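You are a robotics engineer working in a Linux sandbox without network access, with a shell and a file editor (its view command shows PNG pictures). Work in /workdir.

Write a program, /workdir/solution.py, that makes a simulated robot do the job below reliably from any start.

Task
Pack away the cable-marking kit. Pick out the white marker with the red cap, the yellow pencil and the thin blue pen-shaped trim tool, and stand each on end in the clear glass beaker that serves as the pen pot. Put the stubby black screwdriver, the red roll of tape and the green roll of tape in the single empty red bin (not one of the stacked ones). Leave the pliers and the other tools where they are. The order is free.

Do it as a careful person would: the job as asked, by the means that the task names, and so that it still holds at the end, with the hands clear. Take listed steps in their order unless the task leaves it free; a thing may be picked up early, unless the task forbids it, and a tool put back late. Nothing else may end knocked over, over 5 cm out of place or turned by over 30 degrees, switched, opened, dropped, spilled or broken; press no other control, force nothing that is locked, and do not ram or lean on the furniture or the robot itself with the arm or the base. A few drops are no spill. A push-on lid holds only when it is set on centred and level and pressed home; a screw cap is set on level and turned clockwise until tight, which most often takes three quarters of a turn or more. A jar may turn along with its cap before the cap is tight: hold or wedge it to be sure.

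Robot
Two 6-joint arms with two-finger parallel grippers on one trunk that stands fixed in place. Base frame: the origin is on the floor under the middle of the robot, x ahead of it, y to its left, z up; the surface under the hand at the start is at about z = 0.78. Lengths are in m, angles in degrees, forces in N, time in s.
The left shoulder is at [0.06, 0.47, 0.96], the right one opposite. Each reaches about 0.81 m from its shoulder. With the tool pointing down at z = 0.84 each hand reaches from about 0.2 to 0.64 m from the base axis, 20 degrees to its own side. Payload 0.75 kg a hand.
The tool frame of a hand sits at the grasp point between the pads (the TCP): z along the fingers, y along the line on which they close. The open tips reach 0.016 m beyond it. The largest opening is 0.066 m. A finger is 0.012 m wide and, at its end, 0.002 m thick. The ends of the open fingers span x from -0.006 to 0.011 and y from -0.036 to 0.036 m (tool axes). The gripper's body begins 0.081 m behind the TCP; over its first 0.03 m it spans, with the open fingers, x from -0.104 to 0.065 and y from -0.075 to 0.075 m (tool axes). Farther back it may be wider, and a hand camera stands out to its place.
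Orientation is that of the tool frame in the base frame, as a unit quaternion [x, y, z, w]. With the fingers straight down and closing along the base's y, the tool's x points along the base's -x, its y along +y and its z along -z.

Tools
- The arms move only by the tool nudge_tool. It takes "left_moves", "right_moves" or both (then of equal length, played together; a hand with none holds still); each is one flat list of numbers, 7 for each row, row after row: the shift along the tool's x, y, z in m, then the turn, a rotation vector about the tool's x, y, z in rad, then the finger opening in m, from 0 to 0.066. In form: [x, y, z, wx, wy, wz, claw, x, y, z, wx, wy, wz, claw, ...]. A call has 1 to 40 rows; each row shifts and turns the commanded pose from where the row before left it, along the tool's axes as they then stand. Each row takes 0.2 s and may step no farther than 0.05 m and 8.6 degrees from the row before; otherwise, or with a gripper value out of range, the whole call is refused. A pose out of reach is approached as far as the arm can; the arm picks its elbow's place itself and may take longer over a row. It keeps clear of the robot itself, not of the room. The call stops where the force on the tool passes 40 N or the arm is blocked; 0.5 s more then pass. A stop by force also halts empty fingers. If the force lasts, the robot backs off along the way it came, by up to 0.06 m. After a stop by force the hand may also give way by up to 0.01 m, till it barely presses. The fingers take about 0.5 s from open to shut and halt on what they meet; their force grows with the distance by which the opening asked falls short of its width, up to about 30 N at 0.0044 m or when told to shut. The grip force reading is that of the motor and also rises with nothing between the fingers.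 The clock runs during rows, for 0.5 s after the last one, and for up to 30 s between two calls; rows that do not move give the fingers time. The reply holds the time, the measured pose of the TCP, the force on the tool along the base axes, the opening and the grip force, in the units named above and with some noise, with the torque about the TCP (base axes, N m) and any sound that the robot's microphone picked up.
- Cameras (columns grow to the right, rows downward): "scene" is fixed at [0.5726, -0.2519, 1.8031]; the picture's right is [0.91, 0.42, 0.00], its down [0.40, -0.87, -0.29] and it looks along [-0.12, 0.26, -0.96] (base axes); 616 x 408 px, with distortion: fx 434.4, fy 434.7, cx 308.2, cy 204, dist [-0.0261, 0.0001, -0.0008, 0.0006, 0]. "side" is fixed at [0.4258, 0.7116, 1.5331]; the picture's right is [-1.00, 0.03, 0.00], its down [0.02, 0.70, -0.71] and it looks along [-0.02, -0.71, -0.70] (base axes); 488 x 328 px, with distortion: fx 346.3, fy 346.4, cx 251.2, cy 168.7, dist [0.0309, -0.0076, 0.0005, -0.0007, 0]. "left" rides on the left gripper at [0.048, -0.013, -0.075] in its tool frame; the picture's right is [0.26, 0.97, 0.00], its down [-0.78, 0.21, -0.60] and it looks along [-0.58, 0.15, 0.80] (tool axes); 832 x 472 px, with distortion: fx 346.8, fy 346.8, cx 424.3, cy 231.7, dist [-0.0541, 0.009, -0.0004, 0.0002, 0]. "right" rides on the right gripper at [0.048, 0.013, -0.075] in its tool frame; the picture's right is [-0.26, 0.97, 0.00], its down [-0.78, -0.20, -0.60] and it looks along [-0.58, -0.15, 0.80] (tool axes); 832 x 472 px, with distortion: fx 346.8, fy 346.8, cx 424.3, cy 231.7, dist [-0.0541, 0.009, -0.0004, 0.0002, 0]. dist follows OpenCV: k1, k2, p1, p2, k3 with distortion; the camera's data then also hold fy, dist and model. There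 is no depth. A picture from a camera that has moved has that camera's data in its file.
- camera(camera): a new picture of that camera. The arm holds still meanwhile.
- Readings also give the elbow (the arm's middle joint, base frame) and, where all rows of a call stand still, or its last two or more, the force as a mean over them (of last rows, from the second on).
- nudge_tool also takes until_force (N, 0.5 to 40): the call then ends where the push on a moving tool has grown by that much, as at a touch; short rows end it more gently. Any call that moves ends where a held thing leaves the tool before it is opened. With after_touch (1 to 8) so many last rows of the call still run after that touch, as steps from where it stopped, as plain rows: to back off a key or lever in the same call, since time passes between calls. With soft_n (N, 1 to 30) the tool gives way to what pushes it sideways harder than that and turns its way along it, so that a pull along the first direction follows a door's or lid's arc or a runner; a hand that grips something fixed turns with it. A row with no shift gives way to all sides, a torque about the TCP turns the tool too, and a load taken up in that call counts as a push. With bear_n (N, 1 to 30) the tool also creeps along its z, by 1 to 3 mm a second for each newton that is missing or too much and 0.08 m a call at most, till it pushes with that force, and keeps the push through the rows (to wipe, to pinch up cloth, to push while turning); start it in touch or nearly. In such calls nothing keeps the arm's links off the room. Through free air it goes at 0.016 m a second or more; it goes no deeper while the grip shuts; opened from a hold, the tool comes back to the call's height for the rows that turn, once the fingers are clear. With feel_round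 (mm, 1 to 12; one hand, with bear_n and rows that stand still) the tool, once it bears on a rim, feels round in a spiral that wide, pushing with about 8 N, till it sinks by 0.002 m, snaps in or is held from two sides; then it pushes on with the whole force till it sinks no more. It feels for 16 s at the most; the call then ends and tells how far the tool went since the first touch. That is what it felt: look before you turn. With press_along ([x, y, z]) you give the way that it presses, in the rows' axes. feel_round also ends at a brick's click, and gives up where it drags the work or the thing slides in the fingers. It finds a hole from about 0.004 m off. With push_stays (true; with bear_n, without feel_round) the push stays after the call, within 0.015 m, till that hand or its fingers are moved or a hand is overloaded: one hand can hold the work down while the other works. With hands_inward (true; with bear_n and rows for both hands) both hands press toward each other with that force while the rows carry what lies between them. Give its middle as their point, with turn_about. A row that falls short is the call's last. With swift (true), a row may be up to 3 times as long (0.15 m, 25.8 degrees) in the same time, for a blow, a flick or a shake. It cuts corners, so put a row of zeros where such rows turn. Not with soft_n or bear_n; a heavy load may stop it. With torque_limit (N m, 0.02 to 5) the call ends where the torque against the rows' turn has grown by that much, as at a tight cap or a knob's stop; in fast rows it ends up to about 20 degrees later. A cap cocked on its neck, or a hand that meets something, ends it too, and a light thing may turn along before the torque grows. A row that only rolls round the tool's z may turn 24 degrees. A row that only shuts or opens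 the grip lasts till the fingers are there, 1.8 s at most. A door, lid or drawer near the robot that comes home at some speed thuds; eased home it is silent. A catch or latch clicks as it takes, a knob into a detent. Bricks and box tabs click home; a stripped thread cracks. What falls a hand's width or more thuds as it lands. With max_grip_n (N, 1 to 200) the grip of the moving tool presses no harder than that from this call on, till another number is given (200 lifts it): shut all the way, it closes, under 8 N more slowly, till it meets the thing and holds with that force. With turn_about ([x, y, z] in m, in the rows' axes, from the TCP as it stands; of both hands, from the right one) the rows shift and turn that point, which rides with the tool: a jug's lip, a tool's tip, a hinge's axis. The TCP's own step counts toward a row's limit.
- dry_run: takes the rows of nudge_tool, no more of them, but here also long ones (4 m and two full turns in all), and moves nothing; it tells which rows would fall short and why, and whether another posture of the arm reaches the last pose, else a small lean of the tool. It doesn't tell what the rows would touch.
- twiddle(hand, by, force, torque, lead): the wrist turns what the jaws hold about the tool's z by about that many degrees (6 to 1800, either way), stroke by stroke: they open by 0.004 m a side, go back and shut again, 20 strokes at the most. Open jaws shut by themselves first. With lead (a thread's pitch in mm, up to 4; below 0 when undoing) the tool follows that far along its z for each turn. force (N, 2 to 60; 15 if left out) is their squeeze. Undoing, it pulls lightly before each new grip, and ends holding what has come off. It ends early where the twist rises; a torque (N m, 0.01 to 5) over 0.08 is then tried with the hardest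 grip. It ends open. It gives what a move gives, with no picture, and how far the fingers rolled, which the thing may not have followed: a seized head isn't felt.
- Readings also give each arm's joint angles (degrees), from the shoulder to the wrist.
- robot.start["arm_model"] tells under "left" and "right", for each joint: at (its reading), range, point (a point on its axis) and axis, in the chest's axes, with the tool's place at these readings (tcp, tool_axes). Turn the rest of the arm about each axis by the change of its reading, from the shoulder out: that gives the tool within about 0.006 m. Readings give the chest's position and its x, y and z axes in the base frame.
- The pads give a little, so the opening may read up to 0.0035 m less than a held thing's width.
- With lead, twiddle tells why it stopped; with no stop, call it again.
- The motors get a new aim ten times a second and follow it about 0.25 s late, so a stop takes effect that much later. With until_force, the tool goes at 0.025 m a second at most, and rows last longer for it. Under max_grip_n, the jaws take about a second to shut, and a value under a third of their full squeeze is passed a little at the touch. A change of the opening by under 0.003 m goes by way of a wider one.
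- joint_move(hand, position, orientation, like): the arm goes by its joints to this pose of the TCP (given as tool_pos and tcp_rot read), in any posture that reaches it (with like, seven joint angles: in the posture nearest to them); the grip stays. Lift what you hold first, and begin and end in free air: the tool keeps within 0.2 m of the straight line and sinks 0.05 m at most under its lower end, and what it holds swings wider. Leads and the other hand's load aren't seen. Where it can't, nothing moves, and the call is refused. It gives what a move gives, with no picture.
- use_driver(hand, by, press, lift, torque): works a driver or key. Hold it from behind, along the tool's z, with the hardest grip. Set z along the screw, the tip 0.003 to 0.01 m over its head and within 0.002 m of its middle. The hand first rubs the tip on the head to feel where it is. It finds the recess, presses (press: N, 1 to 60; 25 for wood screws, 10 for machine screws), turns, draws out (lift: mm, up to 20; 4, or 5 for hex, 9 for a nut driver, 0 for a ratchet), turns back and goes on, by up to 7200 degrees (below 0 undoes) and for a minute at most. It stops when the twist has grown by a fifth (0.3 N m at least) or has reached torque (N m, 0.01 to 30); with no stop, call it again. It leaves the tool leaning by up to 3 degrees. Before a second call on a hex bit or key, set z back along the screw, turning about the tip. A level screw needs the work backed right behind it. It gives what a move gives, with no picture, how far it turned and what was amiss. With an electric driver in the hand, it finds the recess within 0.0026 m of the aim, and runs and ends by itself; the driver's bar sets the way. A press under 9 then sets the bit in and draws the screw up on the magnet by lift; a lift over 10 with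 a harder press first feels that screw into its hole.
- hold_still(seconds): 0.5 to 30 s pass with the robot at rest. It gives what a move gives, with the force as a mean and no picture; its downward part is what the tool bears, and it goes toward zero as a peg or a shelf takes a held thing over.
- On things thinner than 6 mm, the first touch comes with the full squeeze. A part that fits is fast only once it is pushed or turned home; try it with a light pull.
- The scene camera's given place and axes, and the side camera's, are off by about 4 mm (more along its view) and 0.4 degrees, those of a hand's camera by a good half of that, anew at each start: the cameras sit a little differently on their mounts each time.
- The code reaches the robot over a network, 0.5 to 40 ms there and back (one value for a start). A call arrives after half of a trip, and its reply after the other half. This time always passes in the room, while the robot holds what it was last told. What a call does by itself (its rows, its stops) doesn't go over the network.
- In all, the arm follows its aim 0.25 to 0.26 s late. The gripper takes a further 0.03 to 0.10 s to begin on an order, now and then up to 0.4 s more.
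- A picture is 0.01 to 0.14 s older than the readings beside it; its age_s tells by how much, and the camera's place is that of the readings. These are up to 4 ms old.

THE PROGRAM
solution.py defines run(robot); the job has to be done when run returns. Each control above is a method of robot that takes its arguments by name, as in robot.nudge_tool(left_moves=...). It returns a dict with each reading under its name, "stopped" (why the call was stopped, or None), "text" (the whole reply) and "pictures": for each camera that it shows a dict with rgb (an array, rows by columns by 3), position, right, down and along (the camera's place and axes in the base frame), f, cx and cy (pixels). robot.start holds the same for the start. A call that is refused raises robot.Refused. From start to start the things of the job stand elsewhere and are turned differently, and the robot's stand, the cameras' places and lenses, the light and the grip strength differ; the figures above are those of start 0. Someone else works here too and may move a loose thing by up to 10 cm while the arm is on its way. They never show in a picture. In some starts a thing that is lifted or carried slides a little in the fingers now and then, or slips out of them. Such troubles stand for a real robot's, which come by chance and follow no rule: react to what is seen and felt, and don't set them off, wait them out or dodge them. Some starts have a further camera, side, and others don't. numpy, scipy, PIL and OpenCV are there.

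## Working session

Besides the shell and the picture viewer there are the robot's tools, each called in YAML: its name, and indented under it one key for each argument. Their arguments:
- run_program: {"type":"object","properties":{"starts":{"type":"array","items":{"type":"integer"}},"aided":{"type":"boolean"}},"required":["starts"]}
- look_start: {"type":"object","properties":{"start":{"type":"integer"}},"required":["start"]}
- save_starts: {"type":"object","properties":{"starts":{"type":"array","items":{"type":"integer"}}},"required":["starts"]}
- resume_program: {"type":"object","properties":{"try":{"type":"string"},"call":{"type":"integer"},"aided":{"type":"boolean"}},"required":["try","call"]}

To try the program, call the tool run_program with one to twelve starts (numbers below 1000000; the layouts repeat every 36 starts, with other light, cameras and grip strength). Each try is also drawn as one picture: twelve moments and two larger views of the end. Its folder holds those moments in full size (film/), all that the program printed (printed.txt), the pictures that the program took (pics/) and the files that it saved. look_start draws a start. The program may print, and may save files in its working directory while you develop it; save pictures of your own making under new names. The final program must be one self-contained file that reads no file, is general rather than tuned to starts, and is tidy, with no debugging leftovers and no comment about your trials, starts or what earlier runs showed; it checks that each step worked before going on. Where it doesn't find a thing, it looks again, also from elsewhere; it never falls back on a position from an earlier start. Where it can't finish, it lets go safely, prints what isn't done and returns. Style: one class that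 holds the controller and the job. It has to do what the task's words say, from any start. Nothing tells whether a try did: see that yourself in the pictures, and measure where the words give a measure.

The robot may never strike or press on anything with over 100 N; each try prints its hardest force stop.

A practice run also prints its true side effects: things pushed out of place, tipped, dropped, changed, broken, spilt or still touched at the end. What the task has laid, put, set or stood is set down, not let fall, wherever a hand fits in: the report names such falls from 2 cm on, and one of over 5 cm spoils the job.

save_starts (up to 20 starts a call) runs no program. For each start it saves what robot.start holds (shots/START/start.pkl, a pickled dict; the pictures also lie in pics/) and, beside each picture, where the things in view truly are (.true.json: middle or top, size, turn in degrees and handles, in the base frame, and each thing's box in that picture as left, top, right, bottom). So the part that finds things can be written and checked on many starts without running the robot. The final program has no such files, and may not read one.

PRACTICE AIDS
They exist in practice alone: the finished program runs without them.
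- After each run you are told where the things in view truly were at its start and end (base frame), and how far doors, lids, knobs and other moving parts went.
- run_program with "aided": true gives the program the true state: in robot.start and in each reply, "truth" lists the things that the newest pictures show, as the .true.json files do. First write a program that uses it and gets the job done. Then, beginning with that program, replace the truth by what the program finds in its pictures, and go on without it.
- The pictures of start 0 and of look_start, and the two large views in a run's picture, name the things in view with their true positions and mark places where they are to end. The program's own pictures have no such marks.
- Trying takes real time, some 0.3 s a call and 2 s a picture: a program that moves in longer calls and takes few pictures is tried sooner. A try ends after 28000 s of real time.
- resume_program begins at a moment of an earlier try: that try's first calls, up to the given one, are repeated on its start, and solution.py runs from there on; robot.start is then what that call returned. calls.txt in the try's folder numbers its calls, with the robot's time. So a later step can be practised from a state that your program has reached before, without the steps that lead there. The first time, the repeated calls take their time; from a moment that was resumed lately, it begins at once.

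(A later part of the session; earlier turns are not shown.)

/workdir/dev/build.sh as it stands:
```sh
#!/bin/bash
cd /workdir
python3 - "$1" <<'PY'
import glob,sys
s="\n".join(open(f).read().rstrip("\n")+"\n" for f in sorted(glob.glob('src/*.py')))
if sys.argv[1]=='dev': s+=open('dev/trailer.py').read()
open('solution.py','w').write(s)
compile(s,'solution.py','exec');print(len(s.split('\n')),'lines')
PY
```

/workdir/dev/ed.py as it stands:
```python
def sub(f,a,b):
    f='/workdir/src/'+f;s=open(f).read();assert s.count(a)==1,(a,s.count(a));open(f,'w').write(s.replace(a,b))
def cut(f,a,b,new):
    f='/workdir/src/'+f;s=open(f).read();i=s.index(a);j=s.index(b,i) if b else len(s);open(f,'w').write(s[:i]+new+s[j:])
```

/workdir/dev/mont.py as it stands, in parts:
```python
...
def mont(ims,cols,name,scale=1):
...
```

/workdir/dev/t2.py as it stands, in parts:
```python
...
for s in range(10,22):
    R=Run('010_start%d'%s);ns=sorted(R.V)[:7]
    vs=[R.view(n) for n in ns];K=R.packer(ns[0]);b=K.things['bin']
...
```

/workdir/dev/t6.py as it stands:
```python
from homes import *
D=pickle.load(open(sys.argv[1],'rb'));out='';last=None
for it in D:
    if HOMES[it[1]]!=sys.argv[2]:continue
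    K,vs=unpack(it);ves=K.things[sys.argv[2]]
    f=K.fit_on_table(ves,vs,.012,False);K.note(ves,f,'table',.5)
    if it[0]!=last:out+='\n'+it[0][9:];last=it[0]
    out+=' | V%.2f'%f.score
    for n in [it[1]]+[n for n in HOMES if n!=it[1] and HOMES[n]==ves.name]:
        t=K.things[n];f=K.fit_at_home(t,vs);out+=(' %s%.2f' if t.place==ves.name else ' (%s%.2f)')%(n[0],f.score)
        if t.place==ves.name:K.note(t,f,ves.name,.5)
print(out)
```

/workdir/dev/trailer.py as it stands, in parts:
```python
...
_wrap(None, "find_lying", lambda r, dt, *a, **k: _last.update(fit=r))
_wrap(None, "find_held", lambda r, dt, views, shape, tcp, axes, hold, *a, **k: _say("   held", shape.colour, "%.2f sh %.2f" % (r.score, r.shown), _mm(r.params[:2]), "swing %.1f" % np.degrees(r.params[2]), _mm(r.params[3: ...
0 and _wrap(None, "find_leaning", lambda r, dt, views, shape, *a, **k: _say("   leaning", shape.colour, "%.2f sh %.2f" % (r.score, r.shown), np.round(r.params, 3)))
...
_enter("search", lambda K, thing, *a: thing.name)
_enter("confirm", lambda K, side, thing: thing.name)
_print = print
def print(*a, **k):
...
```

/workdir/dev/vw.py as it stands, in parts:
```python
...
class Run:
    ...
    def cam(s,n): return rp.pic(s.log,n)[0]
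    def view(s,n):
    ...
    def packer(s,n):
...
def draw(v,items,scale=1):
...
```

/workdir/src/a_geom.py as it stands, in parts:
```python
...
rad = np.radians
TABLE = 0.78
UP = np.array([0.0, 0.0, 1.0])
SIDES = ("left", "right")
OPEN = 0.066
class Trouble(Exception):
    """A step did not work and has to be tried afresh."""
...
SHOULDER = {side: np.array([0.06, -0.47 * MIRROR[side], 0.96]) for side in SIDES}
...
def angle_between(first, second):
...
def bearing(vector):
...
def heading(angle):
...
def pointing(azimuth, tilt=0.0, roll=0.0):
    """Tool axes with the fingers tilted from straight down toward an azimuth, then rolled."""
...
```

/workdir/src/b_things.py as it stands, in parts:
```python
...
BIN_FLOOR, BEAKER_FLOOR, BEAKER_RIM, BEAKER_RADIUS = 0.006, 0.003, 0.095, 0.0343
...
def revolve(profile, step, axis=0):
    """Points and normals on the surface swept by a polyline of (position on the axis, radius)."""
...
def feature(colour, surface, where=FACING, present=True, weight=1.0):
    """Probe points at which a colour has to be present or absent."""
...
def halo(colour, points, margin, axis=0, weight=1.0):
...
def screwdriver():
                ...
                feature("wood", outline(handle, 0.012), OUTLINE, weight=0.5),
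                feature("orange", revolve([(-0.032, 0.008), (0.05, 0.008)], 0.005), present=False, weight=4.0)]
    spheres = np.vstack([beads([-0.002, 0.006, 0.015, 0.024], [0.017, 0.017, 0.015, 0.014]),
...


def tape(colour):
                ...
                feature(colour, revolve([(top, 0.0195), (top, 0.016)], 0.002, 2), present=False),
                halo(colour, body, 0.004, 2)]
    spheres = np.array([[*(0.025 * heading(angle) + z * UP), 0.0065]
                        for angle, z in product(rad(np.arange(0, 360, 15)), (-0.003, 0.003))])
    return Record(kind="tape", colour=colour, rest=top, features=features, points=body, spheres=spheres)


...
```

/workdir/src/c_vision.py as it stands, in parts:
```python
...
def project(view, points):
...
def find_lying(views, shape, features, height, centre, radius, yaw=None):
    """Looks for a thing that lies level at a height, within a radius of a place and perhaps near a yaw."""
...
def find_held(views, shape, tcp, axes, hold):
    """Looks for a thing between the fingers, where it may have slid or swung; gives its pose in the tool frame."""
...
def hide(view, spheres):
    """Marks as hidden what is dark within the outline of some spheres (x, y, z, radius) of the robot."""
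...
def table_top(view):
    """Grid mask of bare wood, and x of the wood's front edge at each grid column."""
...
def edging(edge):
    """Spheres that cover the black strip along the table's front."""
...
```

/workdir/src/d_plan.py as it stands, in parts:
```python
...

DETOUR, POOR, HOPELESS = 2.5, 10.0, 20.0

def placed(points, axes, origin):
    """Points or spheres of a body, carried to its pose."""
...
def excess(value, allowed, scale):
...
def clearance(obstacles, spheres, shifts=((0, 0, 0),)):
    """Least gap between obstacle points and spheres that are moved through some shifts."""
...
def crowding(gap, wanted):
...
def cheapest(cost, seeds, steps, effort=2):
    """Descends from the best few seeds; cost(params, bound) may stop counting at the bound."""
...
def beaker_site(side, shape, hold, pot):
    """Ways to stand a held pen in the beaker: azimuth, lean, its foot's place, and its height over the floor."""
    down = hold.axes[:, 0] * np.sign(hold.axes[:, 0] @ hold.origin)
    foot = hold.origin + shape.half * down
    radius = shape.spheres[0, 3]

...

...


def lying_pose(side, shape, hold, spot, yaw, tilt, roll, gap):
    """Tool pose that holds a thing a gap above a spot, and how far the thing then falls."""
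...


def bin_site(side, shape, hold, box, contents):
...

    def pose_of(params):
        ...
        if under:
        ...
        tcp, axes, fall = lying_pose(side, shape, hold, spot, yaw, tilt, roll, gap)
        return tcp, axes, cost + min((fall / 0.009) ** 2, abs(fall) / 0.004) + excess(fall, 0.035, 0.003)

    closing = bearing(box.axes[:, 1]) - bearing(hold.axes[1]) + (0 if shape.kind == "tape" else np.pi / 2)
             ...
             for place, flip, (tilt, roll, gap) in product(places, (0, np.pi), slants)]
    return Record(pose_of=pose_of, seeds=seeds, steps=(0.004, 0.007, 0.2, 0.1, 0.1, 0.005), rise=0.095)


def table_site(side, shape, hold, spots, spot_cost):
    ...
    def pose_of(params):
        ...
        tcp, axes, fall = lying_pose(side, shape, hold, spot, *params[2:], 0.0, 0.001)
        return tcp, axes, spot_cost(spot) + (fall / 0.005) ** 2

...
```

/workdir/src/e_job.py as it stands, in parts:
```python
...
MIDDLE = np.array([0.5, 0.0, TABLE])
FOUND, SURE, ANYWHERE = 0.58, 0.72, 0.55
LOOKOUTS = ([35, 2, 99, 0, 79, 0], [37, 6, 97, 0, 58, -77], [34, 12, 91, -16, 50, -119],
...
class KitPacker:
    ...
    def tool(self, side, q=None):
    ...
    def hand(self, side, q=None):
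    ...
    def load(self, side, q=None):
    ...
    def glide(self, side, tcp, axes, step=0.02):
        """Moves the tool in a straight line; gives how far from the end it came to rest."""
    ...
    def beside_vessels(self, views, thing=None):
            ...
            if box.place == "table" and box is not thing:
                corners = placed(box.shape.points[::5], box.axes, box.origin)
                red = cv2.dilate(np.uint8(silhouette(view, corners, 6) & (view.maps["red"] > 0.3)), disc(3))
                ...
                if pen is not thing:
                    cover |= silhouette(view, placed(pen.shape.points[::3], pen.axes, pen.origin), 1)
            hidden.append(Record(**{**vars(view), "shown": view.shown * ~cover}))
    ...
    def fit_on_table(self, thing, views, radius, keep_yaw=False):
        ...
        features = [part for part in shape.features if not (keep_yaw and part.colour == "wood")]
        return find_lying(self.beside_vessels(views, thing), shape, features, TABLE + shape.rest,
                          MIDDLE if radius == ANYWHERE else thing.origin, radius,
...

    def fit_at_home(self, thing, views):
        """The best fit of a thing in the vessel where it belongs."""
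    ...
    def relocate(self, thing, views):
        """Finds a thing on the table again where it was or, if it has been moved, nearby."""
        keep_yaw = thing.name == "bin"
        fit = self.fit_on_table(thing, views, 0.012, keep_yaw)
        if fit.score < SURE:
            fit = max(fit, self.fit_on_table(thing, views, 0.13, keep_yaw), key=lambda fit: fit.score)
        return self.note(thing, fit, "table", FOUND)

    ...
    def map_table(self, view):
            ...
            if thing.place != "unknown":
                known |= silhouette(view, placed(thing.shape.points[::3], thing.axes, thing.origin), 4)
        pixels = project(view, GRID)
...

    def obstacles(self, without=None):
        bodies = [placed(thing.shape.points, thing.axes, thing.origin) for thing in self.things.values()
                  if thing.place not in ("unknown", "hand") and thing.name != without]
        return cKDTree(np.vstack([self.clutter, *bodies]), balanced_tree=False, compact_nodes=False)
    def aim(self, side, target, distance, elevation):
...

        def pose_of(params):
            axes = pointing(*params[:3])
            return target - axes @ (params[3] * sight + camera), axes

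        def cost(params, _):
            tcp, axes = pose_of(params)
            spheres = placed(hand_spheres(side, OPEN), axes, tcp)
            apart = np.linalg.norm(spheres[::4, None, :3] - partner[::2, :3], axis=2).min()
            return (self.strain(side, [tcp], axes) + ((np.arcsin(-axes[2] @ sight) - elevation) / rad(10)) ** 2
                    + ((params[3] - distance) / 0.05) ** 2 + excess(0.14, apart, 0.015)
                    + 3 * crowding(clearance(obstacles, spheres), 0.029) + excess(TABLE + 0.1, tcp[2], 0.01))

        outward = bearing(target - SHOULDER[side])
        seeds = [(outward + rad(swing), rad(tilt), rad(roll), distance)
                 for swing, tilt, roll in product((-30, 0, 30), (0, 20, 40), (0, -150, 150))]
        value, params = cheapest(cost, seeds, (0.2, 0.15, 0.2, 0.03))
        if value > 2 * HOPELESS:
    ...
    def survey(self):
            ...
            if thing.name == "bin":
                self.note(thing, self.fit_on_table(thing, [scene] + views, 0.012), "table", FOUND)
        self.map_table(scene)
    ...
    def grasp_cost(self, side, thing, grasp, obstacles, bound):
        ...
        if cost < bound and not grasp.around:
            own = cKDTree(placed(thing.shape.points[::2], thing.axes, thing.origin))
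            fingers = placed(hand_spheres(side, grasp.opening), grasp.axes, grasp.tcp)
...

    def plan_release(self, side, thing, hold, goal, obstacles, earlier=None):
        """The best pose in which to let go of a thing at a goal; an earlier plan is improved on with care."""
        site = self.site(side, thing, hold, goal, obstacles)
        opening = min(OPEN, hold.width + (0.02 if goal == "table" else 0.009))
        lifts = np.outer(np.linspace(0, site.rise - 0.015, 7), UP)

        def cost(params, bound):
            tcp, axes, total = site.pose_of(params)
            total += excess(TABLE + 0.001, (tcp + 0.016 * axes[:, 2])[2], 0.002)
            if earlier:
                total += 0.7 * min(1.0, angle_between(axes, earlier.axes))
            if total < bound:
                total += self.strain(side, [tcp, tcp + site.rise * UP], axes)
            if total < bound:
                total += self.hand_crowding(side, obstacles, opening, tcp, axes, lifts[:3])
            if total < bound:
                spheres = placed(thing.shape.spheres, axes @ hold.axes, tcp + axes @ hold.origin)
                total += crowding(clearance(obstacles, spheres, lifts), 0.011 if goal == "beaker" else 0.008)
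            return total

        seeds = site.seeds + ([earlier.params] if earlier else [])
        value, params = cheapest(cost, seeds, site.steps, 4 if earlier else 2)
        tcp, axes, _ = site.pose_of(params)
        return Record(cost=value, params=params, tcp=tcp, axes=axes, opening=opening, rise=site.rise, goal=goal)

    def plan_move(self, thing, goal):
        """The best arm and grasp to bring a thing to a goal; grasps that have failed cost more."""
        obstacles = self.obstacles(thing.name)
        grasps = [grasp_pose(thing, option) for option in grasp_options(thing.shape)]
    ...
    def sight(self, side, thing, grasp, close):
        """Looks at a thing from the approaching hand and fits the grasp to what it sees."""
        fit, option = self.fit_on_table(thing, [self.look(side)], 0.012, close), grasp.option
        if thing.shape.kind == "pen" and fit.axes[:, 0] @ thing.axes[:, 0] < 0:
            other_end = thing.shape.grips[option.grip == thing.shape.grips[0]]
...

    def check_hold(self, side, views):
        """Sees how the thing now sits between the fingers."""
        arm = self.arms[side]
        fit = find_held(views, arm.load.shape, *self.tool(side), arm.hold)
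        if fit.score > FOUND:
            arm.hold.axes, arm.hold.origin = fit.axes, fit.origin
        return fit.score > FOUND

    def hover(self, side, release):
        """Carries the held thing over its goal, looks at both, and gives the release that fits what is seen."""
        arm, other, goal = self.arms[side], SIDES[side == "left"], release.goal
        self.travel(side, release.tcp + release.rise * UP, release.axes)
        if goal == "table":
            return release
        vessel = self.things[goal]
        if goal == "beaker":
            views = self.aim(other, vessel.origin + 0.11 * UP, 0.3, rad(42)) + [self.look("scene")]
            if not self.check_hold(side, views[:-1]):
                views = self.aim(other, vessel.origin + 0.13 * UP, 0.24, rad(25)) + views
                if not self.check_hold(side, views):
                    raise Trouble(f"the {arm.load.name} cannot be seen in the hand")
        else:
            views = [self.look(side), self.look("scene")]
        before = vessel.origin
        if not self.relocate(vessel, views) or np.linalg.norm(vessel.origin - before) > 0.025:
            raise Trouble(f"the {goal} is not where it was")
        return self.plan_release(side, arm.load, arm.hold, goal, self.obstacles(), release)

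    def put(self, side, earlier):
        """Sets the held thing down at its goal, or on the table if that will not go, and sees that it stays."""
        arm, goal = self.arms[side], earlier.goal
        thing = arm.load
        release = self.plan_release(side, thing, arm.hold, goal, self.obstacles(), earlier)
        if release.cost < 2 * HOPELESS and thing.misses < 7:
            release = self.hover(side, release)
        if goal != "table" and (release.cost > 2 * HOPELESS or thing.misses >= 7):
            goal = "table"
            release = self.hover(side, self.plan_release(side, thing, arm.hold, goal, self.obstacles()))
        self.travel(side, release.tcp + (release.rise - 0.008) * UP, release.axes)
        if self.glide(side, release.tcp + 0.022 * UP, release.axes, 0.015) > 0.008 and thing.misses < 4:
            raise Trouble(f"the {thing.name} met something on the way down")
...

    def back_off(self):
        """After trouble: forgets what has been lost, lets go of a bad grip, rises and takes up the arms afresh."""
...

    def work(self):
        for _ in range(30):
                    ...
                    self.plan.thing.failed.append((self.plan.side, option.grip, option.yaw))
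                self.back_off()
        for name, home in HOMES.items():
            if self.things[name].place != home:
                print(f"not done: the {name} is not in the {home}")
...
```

View /workdir/view/a.png

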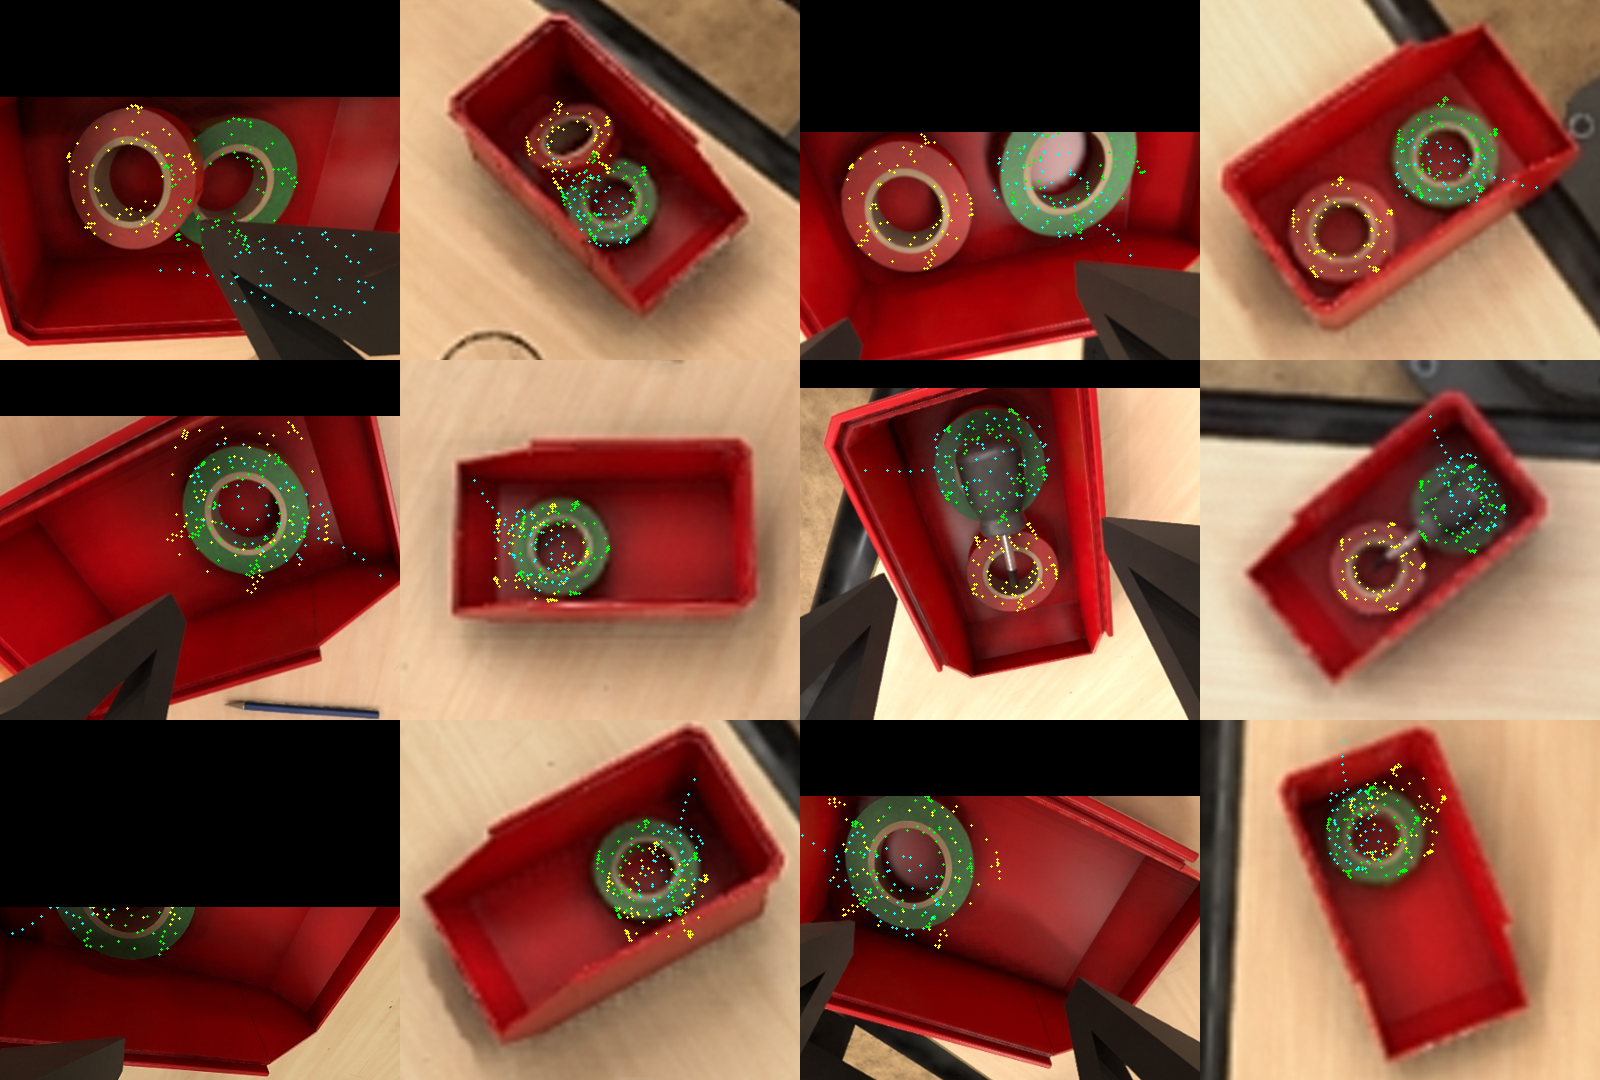

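```bash
cd /workdir/dev && python3 - <<'EOF'
from ed import *
sub('b_things.py','''                feature("orange", revolve(''','''                feature("green", revolve(profile * 0.93, 0.006), present=False, weight=2.0),
                feature("orange", revolve(''')
sub('b_things.py','''                halo(colour, body, 0.004, 2)]
''','''                halo(colour, body, 0.004, 2),
                feature("green" if colour == "red" else "red", revolve([(top, 0.028), (top, 0.018)], 0.004, 2),
                        present=False, weight=3.0 * (colour == "red"))]
''')
EOF
python3 - <<'EOF'
from ed import *
cut('b_things.py','''                halo(colour, body, 0.004, 2),
''','''    spheres = np.array([[*(0.025''','''                halo(colour, body, 0.004, 2)]
    if colour == "red":
        features.append(feature("green", revolve([(top, 0.028), (top, 0.018)], 0.004, 2), present=False, weight=3.0))
''')
EOF
cat > t7.py <<'EOF'
from vw import *
for s in range(10,22):
    R=Run('010_start%d'%s);ns=[n for n in sorted(R.V) if R.cam(n)=='scene'];o=str(s)
    for n in (ns[0],ns[-1]):
        v=R.view(n);K=R.packer(n);o+=' ||'
        if n==ns[0]:hide(v,edging(table_top(v)[1]))
        for name,t in K.things.items():
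            f=K.fit_on_table(t,[v],ANYWHERE);o+=' %s%.2f'%(name[:2],f.score)
            if n==ns[0]:K.note(t,f,'table',.5)
    print(o,flush=True)
EOF
export OMP_NUM_THREADS=1; python3 t7.py > /tmp/o1 & python3 t6.py /tmp/homes.pkl bin; wait; cat /tmp/o1
```

```text
10 | V0.93 g0.73 (r0.60) (s0.43) | V0.92 r0.77 g0.61 (s0.58) | V0.90 s0.89 g0.44 r0.71
11 | V0.87 g0.71 (r0.56) (s0.45) | V0.89 r0.78 g0.72 (s0.50) | V0.89 s0.84 g0.69 r0.75
12 | V0.92 g0.81 (r0.48) (s0.44) | V0.93 r0.94 g0.20 (s0.48) | V0.93 s0.96 g0.20 r0.86
13 | V0.91 g0.78 (r0.51) (s0.44) | V0.91 r0.83 g0.76 (s0.48) | V0.92 s0.84 g0.58 r0.78
14 | V0.86 g0.78 (r0.53) (s0.50) | V0.87 r0.91 g0.23 (s0.50) | V0.89 s0.93 g0.20 r0.82
15 | V0.89 g0.73 (r0.60) (s0.54) | V0.91 r0.86 g0.77 (s0.56) | V0.92 s0.91 g0.61 r0.84
16 | V0.89 g0.73 (r0.52) (s0.54) | V0.88 r0.82 g0.69 (s0.57) | V0.90 s0.81 g0.34 r0.76
17 | V0.90 g0.69 (r0.56) (s0.47) | V0.89 r0.84 g0.70 (s0.50) | V0.90 s0.77 g0.57 r0.83
18 | V0.88 g0.86 (r0.48) (s0.42) | V0.87 r0.82 g0.80 (s0.44)
19 | V0.89 g0.76 (r0.58) (s0.53) | V0.90 r0.88 g0.71 (s0.54) | V0.91 s0.91 g0.65 r0.86
20 | V0.90 g0.80 (r0.52) (s0.52) | V0.91 r0.86 g0.75 (s0.51) | V0.92 s0.92 g0.73 r0.83
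21 | V0.91 g0.78 (r0.53) (s0.44) | V0.91 r0.85 g0.72 (s0.50) | V0.91 s0.89 g0.72 r0.79
10 || bi0.89 be0.89 ma0.94 pe0.92 tr0.95 re0.91 gr0.95 sc0.86 || bi0.87 be0.77 ma0.57 pe0.49 tr0.49 re0.66 gr0.66 sc0.59
11 || bi0.84 be0.86 ma0.89 pe0.92 tr0.90 re0.83 gr0.89 sc0.79 || bi0.84 be0.71 ma0.53 pe0.48 tr0.52 re0.64 gr0.64 sc0.59
12 || bi0.89 be0.84 ma0.87 pe0.88 tr0.89 re0.94 gr0.86 sc0.86 || bi0.90 be0.83 ma0.57 pe0.24 tr0.50 re0.62 gr0.49 sc0.61
13 || bi0.90 be0.86 ma0.94 pe0.95 tr0.93 re0.93 gr0.85 sc0.87 || bi0.74 be0.78 ma0.67 pe0.40 tr0.72 re0.62 gr0.50 sc0.59
14 || bi0.80 be0.87 ma0.91 pe0.86 tr0.92 re0.87 gr0.90 sc0.86 || bi0.83 be0.91 ma0.57 pe0.48 tr0.51 re0.63 gr0.61 sc0.59
15 || bi0.89 be0.89 ma0.94 pe0.94 tr0.87 re0.94 gr0.93 sc0.87 || bi0.89 be0.85 ma0.65 pe0.55 tr0.65 re0.59 gr0.21 sc0.63
16 || bi0.86 be0.77 ma0.89 pe0.81 tr0.83 re0.86 gr0.87 sc0.79 || bi0.86 be0.65 ma0.54 pe0.48 tr0.54 re0.58 gr0.57 sc0.60
17 || bi0.89 be0.89 ma0.95 pe0.91 tr0.91 re0.92 gr0.98 sc0.89 || bi0.89 be0.78 ma0.55 pe0.49 tr0.53 re0.65 gr0.65 sc0.76
18 || bi0.82 be0.83 ma0.92 pe0.87 tr0.92 re0.90 gr0.87 sc0.81 || bi0.81 be0.68 ma0.49 pe0.48 tr0.49 re0.55 gr0.55 sc0.84
19 || bi0.88 be0.84 ma0.90 pe0.86 tr0.77 re0.92 gr0.85 sc0.88 || bi0.88 be0.82 ma0.45 pe0.42 tr0.72 re0.63 gr0.48 sc0.72
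20 || bi0.88 be0.81 ma0.88 pe0.84 tr0.95 re0.93 gr0.84 sc0.86 || bi0.88 be0.85 ma0.45 pe0.28 tr0.51 re0.57 gr0.49 sc0.59
21 || bi0.90 be0.88 ma0.97 pe0.95 tr0.92 re0.95 gr0.98 sc0.83 || bi0.86 be0.84 ma0.50 pe0.55 tr0.59 re0.66 gr0.65 sc0.60
```

```bash
cd /workdir/dev && cat > t1.py <<'EOF'
from vw import *
from mont import mont
ims=[]
for s,name in ((13,'trim tool'),(19,'trim tool'),(17,'screwdriver'),(19,'screwdriver'),(10,'red tape'),(10,'green tape'),(13,'marker'),(15,'trim tool')):
    R=Run('010_start%d'%s);n=[n for n in sorted(R.V) if R.cam(n)=='scene'][-1]
    v=R.view(n);K=R.packer(n);t=K.things[name];f=K.fit_on_table(t,[v],ANYWHERE);print(s,name,f.score,f.shown,f.origin*1e3)
    im=draw(v,[(placed(t.shape.points[::13],f.axes,f.origin),(0,255,0))],3);u,w=[int(x[0]*3) for x in project(v,f.origin[None])]
    im=cv2.copyMakeBorder(im,600,600,600,600,0);ims.append(im[w+600-180:w+780,u+600-200:u+800])
mont(ims,4,'/workdir/view/a.png',1)
EOF
OMP_NUM_THREADS=1 python3 t1.py
```

```text
13 trim tool 0.7222494935859032 0.5492386817932129 [542.7  91.3 783. ]
19 trim tool 0.7248998774248586 0.45576736330986023 [ 687.6 -457.1  783. ]
17 screwdriver 0.7621602417132628 0.8226257562637329 [638.5 331.5 796.5]
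19 screwdriver 0.7243764903148602 0.5886769890785217 [ 655.8 -466.8  796.5]
10 red tape 0.6616305197774751 1.0 [ 814.5 -282.   789.5]
10 green tape 0.6620110826106798 1.0 [ 813.7 -255.8  789.5]
13 marker 0.6668210734657526 1.0 [ 819.6 -316.9  789. ]
15 trim tool 0.6533788484764737 0.29235678911209106 [ 693.4 -397.8  783. ]
```

View /workdir/view/a.png

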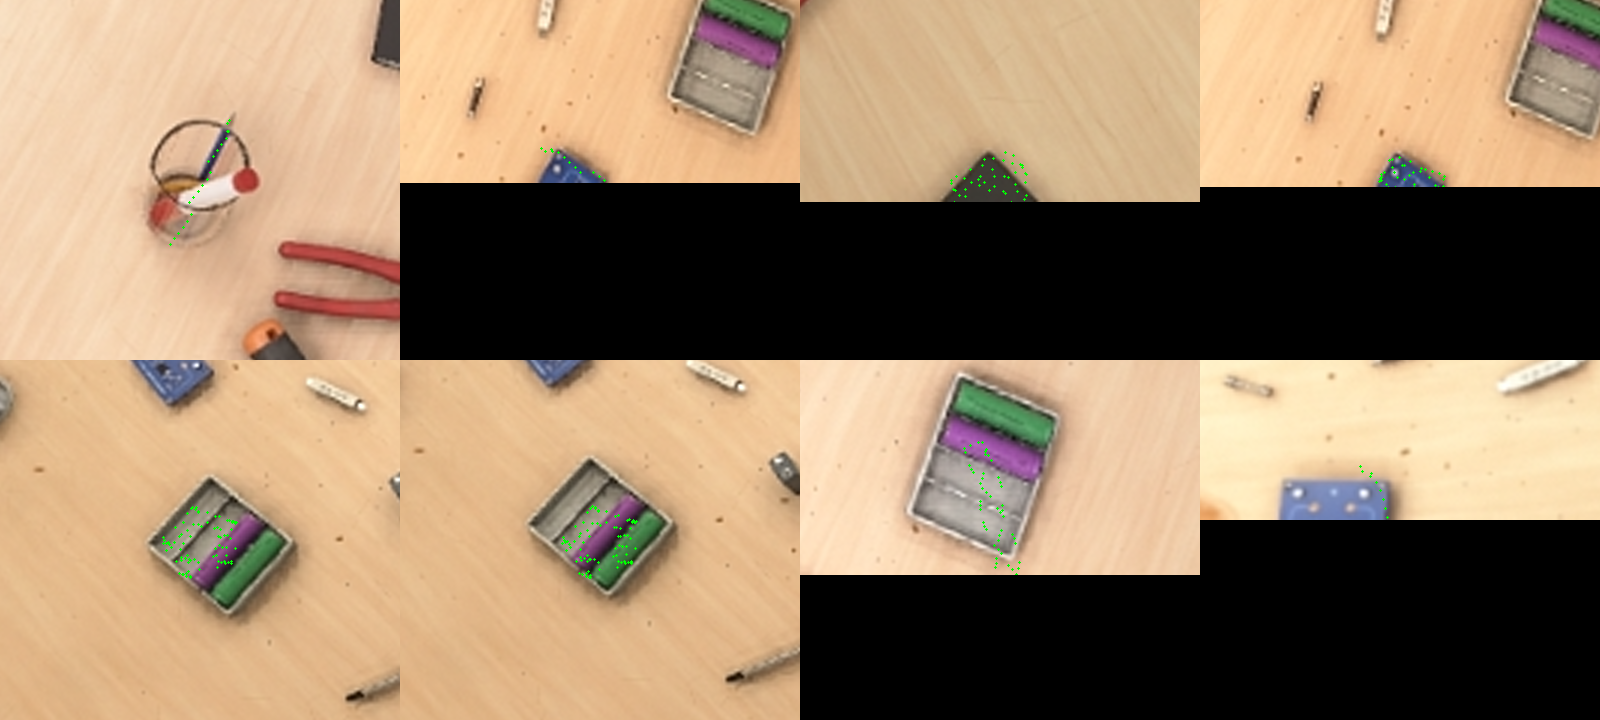

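```bash
cd /workdir/dev && python3 - <<'EOF'
from ed import *
# ---- planning: the way up from a release is a vector
cut('d_plan.py','''    def pose_of(params):
        azimuth, lean, along''','''def lying_pose''','''    def pose_of(params):
        azimuth, lean, along, across, gap = params
        axes = pointing(azimuth, np.arctan2(abs(down[0]), down[2]) - lean, 0.0 if down[0] > 0 else np.pi)
        aside = along * heading(azimuth) + across * heading(azimuth + np.pi / 2)
        spot = pot.origin + aside + (BEAKER_FLOOR + gap + radius * abs(np.sin(lean))) * UP
        cost = ((gap / 0.012) ** 2 + excess(0.003, gap, 0.001) + excess(rad(10), lean, rad(12))
                + excess(np.hypot(along, across), 0.026 - radius, 0.002))
        return Record(tcp=spot - axes @ foot, axes=axes, cost=cost, rise=0.115 * UP - 1.1 * aside)

    outward = bearing(pot.origin - SHOULDER[side])
    seeds = [(outward + rad(swing), rad(10), along, across, 0.012) for swing, (along, across)
             in product(range(-60, 61, 15), ((-0.008, 0.0), (-0.008, -0.014), (-0.008, 0.014), (0.008, 0.0)))]
    return Record(pose_of=pose_of, seeds=seeds, steps=(0.15, 0.1, 0.006, 0.005, 0.004))


''')
sub('d_plan.py','''    """Ways to stand a held pen in the beaker: azimuth, lean, its foot's place, and its height over the floor."""''',
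'''    """Ways to stand a held pen in the beaker: azimuth, lean, its foot's place, and its height over the floor.

    The way in slants so that the foot passes through the middle of the rim.
    """''')
sub('d_plan.py','''        return tcp, axes, cost + min((fall / 0.009) ** 2, abs(fall) / 0.004) + excess(fall, 0.035, 0.003)
''','''        cost += min((fall / 0.009) ** 2, abs(fall) / 0.004) + excess(fall, 0.035, 0.003)
        return Record(tcp=tcp, axes=axes, cost=cost, rise=0.095 * UP)
''')
sub('d_plan.py',''', 0.1, 0.005), rise=0.095)''',''', 0.1, 0.005))''')
cut('d_plan.py','''        return tcp, axes, spot_cost(spot)''',None,'''        cost = spot_cost(spot) + min((fall / 0.005) ** 2, 4 + abs(fall) / 0.004)
        return Record(tcp=tcp, axes=axes, cost=cost, rise=0.06 * UP)

    seeds = [(*spot[:2], rad(yaw), rad(tilt))
             for tilt, spot, yaw in product((0, 35, -35, 70, -70), spots, range(0, 360, 45))]
    return Record(pose_of=pose_of, seeds=seeds, steps=(0.01, 0.01, 0.3, 0.08))
''')
cut('e_job.py','''    def plan_release''','''    def plan_move''','''    def plan_release(self, side, thing, hold, goal, obstacles, earlier=None):
        """The best pose in which to let go of a thing at a goal; an earlier plan is improved on with care."""
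        site = self.site(side, thing, hold, goal, obstacles)
        opening = min(OPEN, hold.width + (0.02 if goal == "table" else 0.009))
        vessel = cKDTree(self.body(self.things[goal])) if goal == "beaker" else obstacles

        def cost(params, bound):
            pose = site.pose_of(params)
            total, lifts = pose.cost, np.outer(np.linspace(0, 0.85, 7), pose.rise)
            total += excess(TABLE + 0.001, (pose.tcp + 0.016 * pose.axes[:, 2])[2], 0.002)
            if earlier:
                total += 0.7 * min(1.0, angle_between(pose.axes, earlier.axes))
            if total < bound:
                total += self.strain(side, [pose.tcp, pose.tcp + pose.rise], pose.axes)
            if total < bound:
                total += self.hand_crowding(side, obstacles, opening, pose.tcp, pose.axes, lifts[:3])
            if total < bound:
                spheres = placed(thing.shape.spheres, pose.axes @ hold.axes, pose.tcp + pose.axes @ hold.origin)
                total += crowding(clearance(vessel, spheres, lifts), 0.011 if goal == "beaker" else 0.008)
                if goal == "beaker":
                    total += excess(0.008, clearance(obstacles, spheres, lifts), 0.007)
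            return total

        seeds = site.seeds + ([earlier.params] if earlier else [])
        value, params = cheapest(cost, seeds, site.steps, 4 if earlier else 2)
        return Record(**{**vars(site.pose_of(params)), "cost": value}, params=params, opening=opening, goal=goal)

''')
sub('e_job.py','''    def obstacles(self, without=None):
        bodies = [placed(thing.shape.points, thing.axes, thing.origin) for thing in self.things.values()
''','''    def body(self, thing):
        return placed(thing.shape.points, thing.axes, thing.origin)

    def obstacles(self, without=None):
        bodies = [self.body(thing) for thing in self.things.values()
''')
sub('e_job.py','placed(box.shape.points[::5], box.axes, box.origin)','self.body(box)[::5]')
sub('e_job.py','placed(pen.shape.points[::3], pen.axes, pen.origin)','self.body(pen)[::3]')
sub('e_job.py','placed(thing.shape.points[::3], thing.axes, thing.origin)','self.body(thing)[::3]')
sub('e_job.py','placed(thing.shape.points[::2], thing.axes, thing.origin)','self.body(thing)[::2]')
# ---- looking
cut('e_job.py','''        return find_lying(self.beside_vessels''','''    def fit_at_home''','''        fit = find_lying(self.beside_vessels(views, thing), shape, features, TABLE + shape.rest,
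                         MIDDLE if radius == ANYWHERE else thing.origin, radius,
                         bearing(thing.axes[:, 0]) if keep_yaw else None)
        if radius > NEAR:
            fit.score *= 0.7 + 0.3 * fit.shown ** 2
        return fit

''')
sub('e_job.py','FOUND, SURE, ANYWHERE = 0.58, 0.72, 0.55','FOUND, SURE = 0.58, 0.72\nNEAR, AROUND, ANYWHERE = 0.012, 0.13, 0.55')
sub('e_job.py','''        keep_yaw = thing.name == "bin"
        fit = self.fit_on_table(thing, views, 0.012, keep_yaw)
        if fit.score < SURE:
            fit = max(fit, self.fit_on_table(thing, views, 0.13, keep_yaw), key=lambda fit: fit.score)
''','''        fit = self.fit_on_table(thing, views, NEAR, keep_yaw=True)
        if fit.score < SURE:
            fit = max(fit, self.fit_on_table(thing, views, AROUND, thing.name == "bin"), key=lambda fit: fit.score)
''')
sub('e_job.py','[scene] + views, 0.012)','[scene] + views, NEAR)')
sub('e_job.py','''        fit, option = self.fit_on_table(thing, [self.look(side)], 0.012, close), grasp.option
''','''        keep_yaw, option = close or thing.shape.kind != "pen", grasp.option
        fit = self.fit_on_table(thing, [self.look(side)], NEAR, keep_yaw)
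''')
cut('e_job.py','''    def check_hold''','''    def back_off''','''    def check_hold(self, side, views):
        """Sees how the thing now sits between the fingers."""
        arm = self.arms[side]
        fit = find_held(views, arm.load.shape, *self.tool(side), arm.hold)
        if fit.score > FOUND:
            arm.hold.axes, arm.hold.origin = fit.axes, fit.origin
        return fit.score > FOUND

    def check_vessel(self, vessel, views, slack):
        before = vessel.origin
        if not self.relocate(vessel, views) or np.linalg.norm(vessel.origin - before) > slack:
            raise Trouble(f"the {vessel.name} is not where it was")

    def inspect(self, side, goal):
        """Looks at the vessel under a held thing; a pen is also seen from the other hand."""
        vessel, other = self.things[goal], SIDES[side == "left"]
        if goal == "beaker":
            views = self.aim(other, vessel.origin + 0.11 * UP, 0.3, rad(42)) + [self.look("scene")]
            if not self.check_hold(side, views):
                views += self.aim(other, vessel.origin + 0.13 * UP, 0.24, rad(25))
                if not self.check_hold(side, views):
                    raise Trouble(f"the {self.arms[side].load.name} cannot be seen in the hand")
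        else:
            views = [self.look(side), self.look("scene")]
        self.check_vessel(vessel, views, 0.025)

    def check_entry(self, side):
        """Sees that the pen's foot has gone in through the rim."""
        pot, views = self.things["beaker"], [self.look(SIDES[side == "left"]), self.look("scene")]
        expected = min(self.load(side), key=lambda sphere: sphere[2])
        seen = self.check_hold(side, views)
        self.check_vessel(pot, views, 0.01)
        foot = min(self.load(side), key=lambda sphere: sphere[2])
        if not seen or np.linalg.norm(foot - expected) > 0.012 or np.hypot(*(foot[:2] - pot.origin[:2])) > 0.028:
            raise Trouble(f"the {self.arms[side].load.name} has not gone in as planned")

    def set_down(self, side, release, checked):
        """Lowers the held thing from over its place, lets go of it and rises again."""
        arm = self.arms[side]
        thing = arm.load
        self.travel(side, release.tcp + 0.93 * release.rise, release.axes)
        if checked and release.goal == "beaker":
            self.glide(side, release.tcp + 0.5 * release.rise, release.axes, 0.012)
            self.check_entry(side)
        if self.glide(side, release.tcp + 0.22 * release.rise, release.axes, 0.015) > 0.008 and checked:
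            raise Trouble(f"the {thing.name} met something on the way down")
        self.glide(side, release.tcp, release.axes, 0.008)
        self.check_grip(side, thing, arm.hold)
        tcp, axes = self.tool(side)
        thing.axes, thing.origin = axes @ arm.hold.axes, tcp + axes @ arm.hold.origin
        thing.place, arm.load = release.goal, None
        self.grip(side, release.opening)
        self.glide(side, release.tcp + release.rise[2] * UP, release.axes, 0.015)

    def lay_aside(self, side):
        """Lays the held thing on the bare table."""
        arm = self.arms[side]
        release = self.plan_release(side, arm.load, arm.hold, "table", self.obstacles())
        arm.load.relays += 1
        self.travel(side, release.tcp + release.rise, release.axes)
        self.set_down(side, release, checked=False)

    def put(self, side, release):
        """Brings the held thing into its vessel, or onto the table if that will not go."""
        arm, goal = self.arms[side], release.goal
        thing = arm.load
        for inspections in range(4 * (goal != "table" and thing.misses < 7)):
            release = self.plan_release(side, thing, arm.hold, goal, self.obstacles(), release)
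            if release.cost > 2 * HOPELESS:
                break
            tcp, axes = self.tool(side)
            settled = np.linalg.norm(release.tcp + release.rise - tcp) < 0.04 and angle_between(axes, release.axes) < 0.3
            if inspections > (0 if settled else 1):
                self.set_down(side, release, checked=thing.misses < 5)
                self.confirm(side, thing)
                return
            self.travel(side, release.tcp + release.rise, release.axes)
            self.inspect(side, goal)
        self.lay_aside(side)

    def confirm(self, side, thing):
        """Sees whether a thing that has been let go is in its vessel, and how the things lie there."""
        vessel = self.things[thing.place]
        if vessel.name == "bin":
            self.grip(side, OPEN)
            views = [self.look(side)]
            self.park([side])
        else:
            self.park([side])
            views = [self.look(SIDES[side == "left"])]
        views.append(self.look("scene"))
        self.relocate(vessel, views)
        if not (self.note(thing, self.fit_on_table(thing, views, AROUND), "table", SURE)
                or self.note(thing, self.fit_at_home(thing, views), vessel.name, FOUND)):
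            thing.place = "unknown"
        for pen in self.inside("beaker") * (vessel.name == "beaker"):
            if pen is not thing:
                self.note(pen, self.fit_at_home(pen, views), "beaker", FOUND)

''')
sub('e_job.py','''                self.back_off()
        for name''','''                self.back_off()
        self.stand_down()
        for name''')
sub('e_job.py','''    def work(self):''','''    def stand_down(self):
        """Lays down whatever is still held and takes the hands clear."""
        for _ in range(3 * (self.clutter is not None)):
            try:
                for side in SIDES:
                    if self.arms[side].load:
                        self.lay_aside(side)
                self.park()
                return
            except Trouble:
                self.back_off()

    def work(self):''')
EOF
sed -i 's/_mm(r.params\[:2\]), "swing %.1f" % np.degrees(r.params\[2\]), _mm(r.params\[3:\]))/_mm(r.params[:3]), "swing %.1f" % np.degrees(r.params[3]))/' trailer.py
echo '' >/dev/null; sed -i 's/^_enter("confirm"/_enter("lay_aside", lambda K, side: side)\n_enter("confirm"/' trailer.py
OMP_NUM_THREADS=1 python3 plan1.py 21 > /tmp/o1 & OMP_NUM_THREADS=1 python3 plan1.py 12; wait; cat /tmp/o1; tail -9 /tmp/plan_all
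```

```text
12|grL>T 4+0 w15 |grR 0+0 w15 v-49^0 f3|reR 0+0 w15 v22^0 f2|scR 1+3 w34 v22^1 f7|trL 0+1 w7 f6|peL 1+1 w7 f8|maL 0+3 w18 f6 [] 65s
21|grL 2+5 w15 v44^0 f18|reR 0+0 w15 v-50^0 f3|scR 0+4 w34 v-50^1 f10|trL 1+2 w7 f7|peL 0+1 w7 f9|maL 0+3 w18 f7 [] 65s
27|grL>T 3+1 w15 |grR 0+0 w15 v-49^0 f2|reR 0+0 w15 v21^0 f3|scR 0+4 w34 v-50^1 f10|trL 0+1 w7 f9|peL 0+1 w7 f10|maL 0+2 w18 f7 [] 57s
28|grL 1+2 w15 v-48^0 f9|reR 1+3 w15 v-49^1 f11|scR 0+6 w34 v-46^2 f7|trL 0+1 w7 f3|peL 0+1 w7 f4|maL 0+4 w18 f8 [] 49s
29|grL 1+6 w15 v44^0 f16|reR 1+0 w15 v-44^0 f2|scR 0+4 w34 v-43^1 f10|trL 0+1 w7 f8|peL 1+1 w7 f5|maL 0+5 w18 f16 [] 45s
30|grL 1+3 w15 v-45^0 f11|reR 0+0 w15 v25^0 f3|scR 0+4 w34 v25^1 f10|trL 0+0 w7 f5|peL 0+1 w7 f8|maL 0+2 w18 f4 [] 32s
31|grL 0+3 w15 v-43^0 f11|reR 1+0 w15 v26^0 f5|scR 2+1 w6 v-44^1 f3|trL 0+1 w7 f8|peL 0+0 w7 f5|maL 0+3 w18 f5 [] 32s
32|grL 1+4 w15 v44^0 f14|reR 0+0 w15 v-44^0 f2|scR 1+1 w6 v-45^1 f3|trL 1+0 w7 f3|peL 0+1 w7 f5|maL 0+3 w18 f6 [] 34s
33|grL>T 1+2 w15 |grR 1+0 w15 v-50^0 f3|reR 0+0 w15 v22^0 f2|scR 0+4 w34 v22^1 f10|trL 0+0 w7 f5|peL 0+1 w7 f5|maL 1+5 w18 f19 [] 65s
34|grL>T 2+0 w15 |grR 1+1 w15 v25^0 f3|reR 0+2 w15 v25^1 f6|scR 0+5 w34 v25^2 f7|trL 0+1 w7 f4|peL 0+1 w7 f5|maL 0+3 w18 f10 [] 69s
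35|grL>T 0+0 w15 |grR 0+0 w15 v-49^0 f2|reR 0+0 w15 v22^0 f2|scR 1+1 w6 v-50^1 f3|trL 0+1 w7 f8|peL 0+0 w7 f6|maL 0+2 w18 f7 [] 41s
```

```bash
cd /workdir/dev && python3 - <<'EOF'
from ed import *
cut('e_job.py','''    def lay_aside''','''    def confirm''','''    def lay_aside(self, side, earlier=None):
        """Lays the held thing on the bare table."""
        arm = self.arms[side]
        release = self.plan_release(side, arm.load, arm.hold, "table", self.obstacles(), earlier)
        arm.load.relays += 1
        self.travel(side, release.tcp + release.rise, release.axes)
        self.set_down(side, release, checked=False)

    def put(self, side, planned):
        """Brings the held thing into its vessel, or onto the table if that will not go."""
        arm, goal = self.arms[side], planned.goal
        thing = arm.load
        if goal == "table" or thing.misses >= 7:
            return self.lay_aside(side, planned if goal == "table" else None)
        release = self.plan_release(side, thing, arm.hold, goal, self.obstacles(), planned)
        for _ in range(2):
            if release.cost > HOPELESS:
                break
            self.travel(side, release.tcp + release.rise, release.axes)
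            self.inspect(side, goal)
            planned, release = release, self.plan_release(side, thing, arm.hold, goal, self.obstacles(), release)
            if np.linalg.norm(release.tcp - planned.tcp) < 0.04 and angle_between(release.axes, planned.axes) < 0.3:
                break
        if release.cost > HOPELESS:
            return self.lay_aside(side)
        self.set_down(side, release, checked=thing.misses < 5)
        return self.confirm(side, thing)

''')
import re
for f in ('e_job.py',):
    s=open('/workdir/src/'+f).read().replace('2 * HOPELESS','HOPELESS');open('/workdir/src/'+f,'w').write(s)
sub('d_plan.py','2.5, 10.0, 20.0','2.5, 10.0, 40.0')
EOF
sed -i 's/_enter("lay_aside", lambda K, side: side)/_enter("lay_aside", lambda K, side, *a: side)/' trailer.py; grep -n HOPELESS ../src/*.py; ./build.sh dev
```

```text
../src/d_plan.py:4:DETOUR, POOR, HOPELESS = 2.5, 10.0, 40.0
../src/e_job.py:333:        if value > HOPELESS:
../src/e_job.py:491:            bound = families[key][0] if key in families else HOPELESS
../src/e_job.py:539:                plans += [plan] * int(plan.cost < HOPELESS)
../src/e_job.py:652:            if release.cost > HOPELESS:
../src/e_job.py:659:        if release.cost > HOPELESS:
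1672 lines
```

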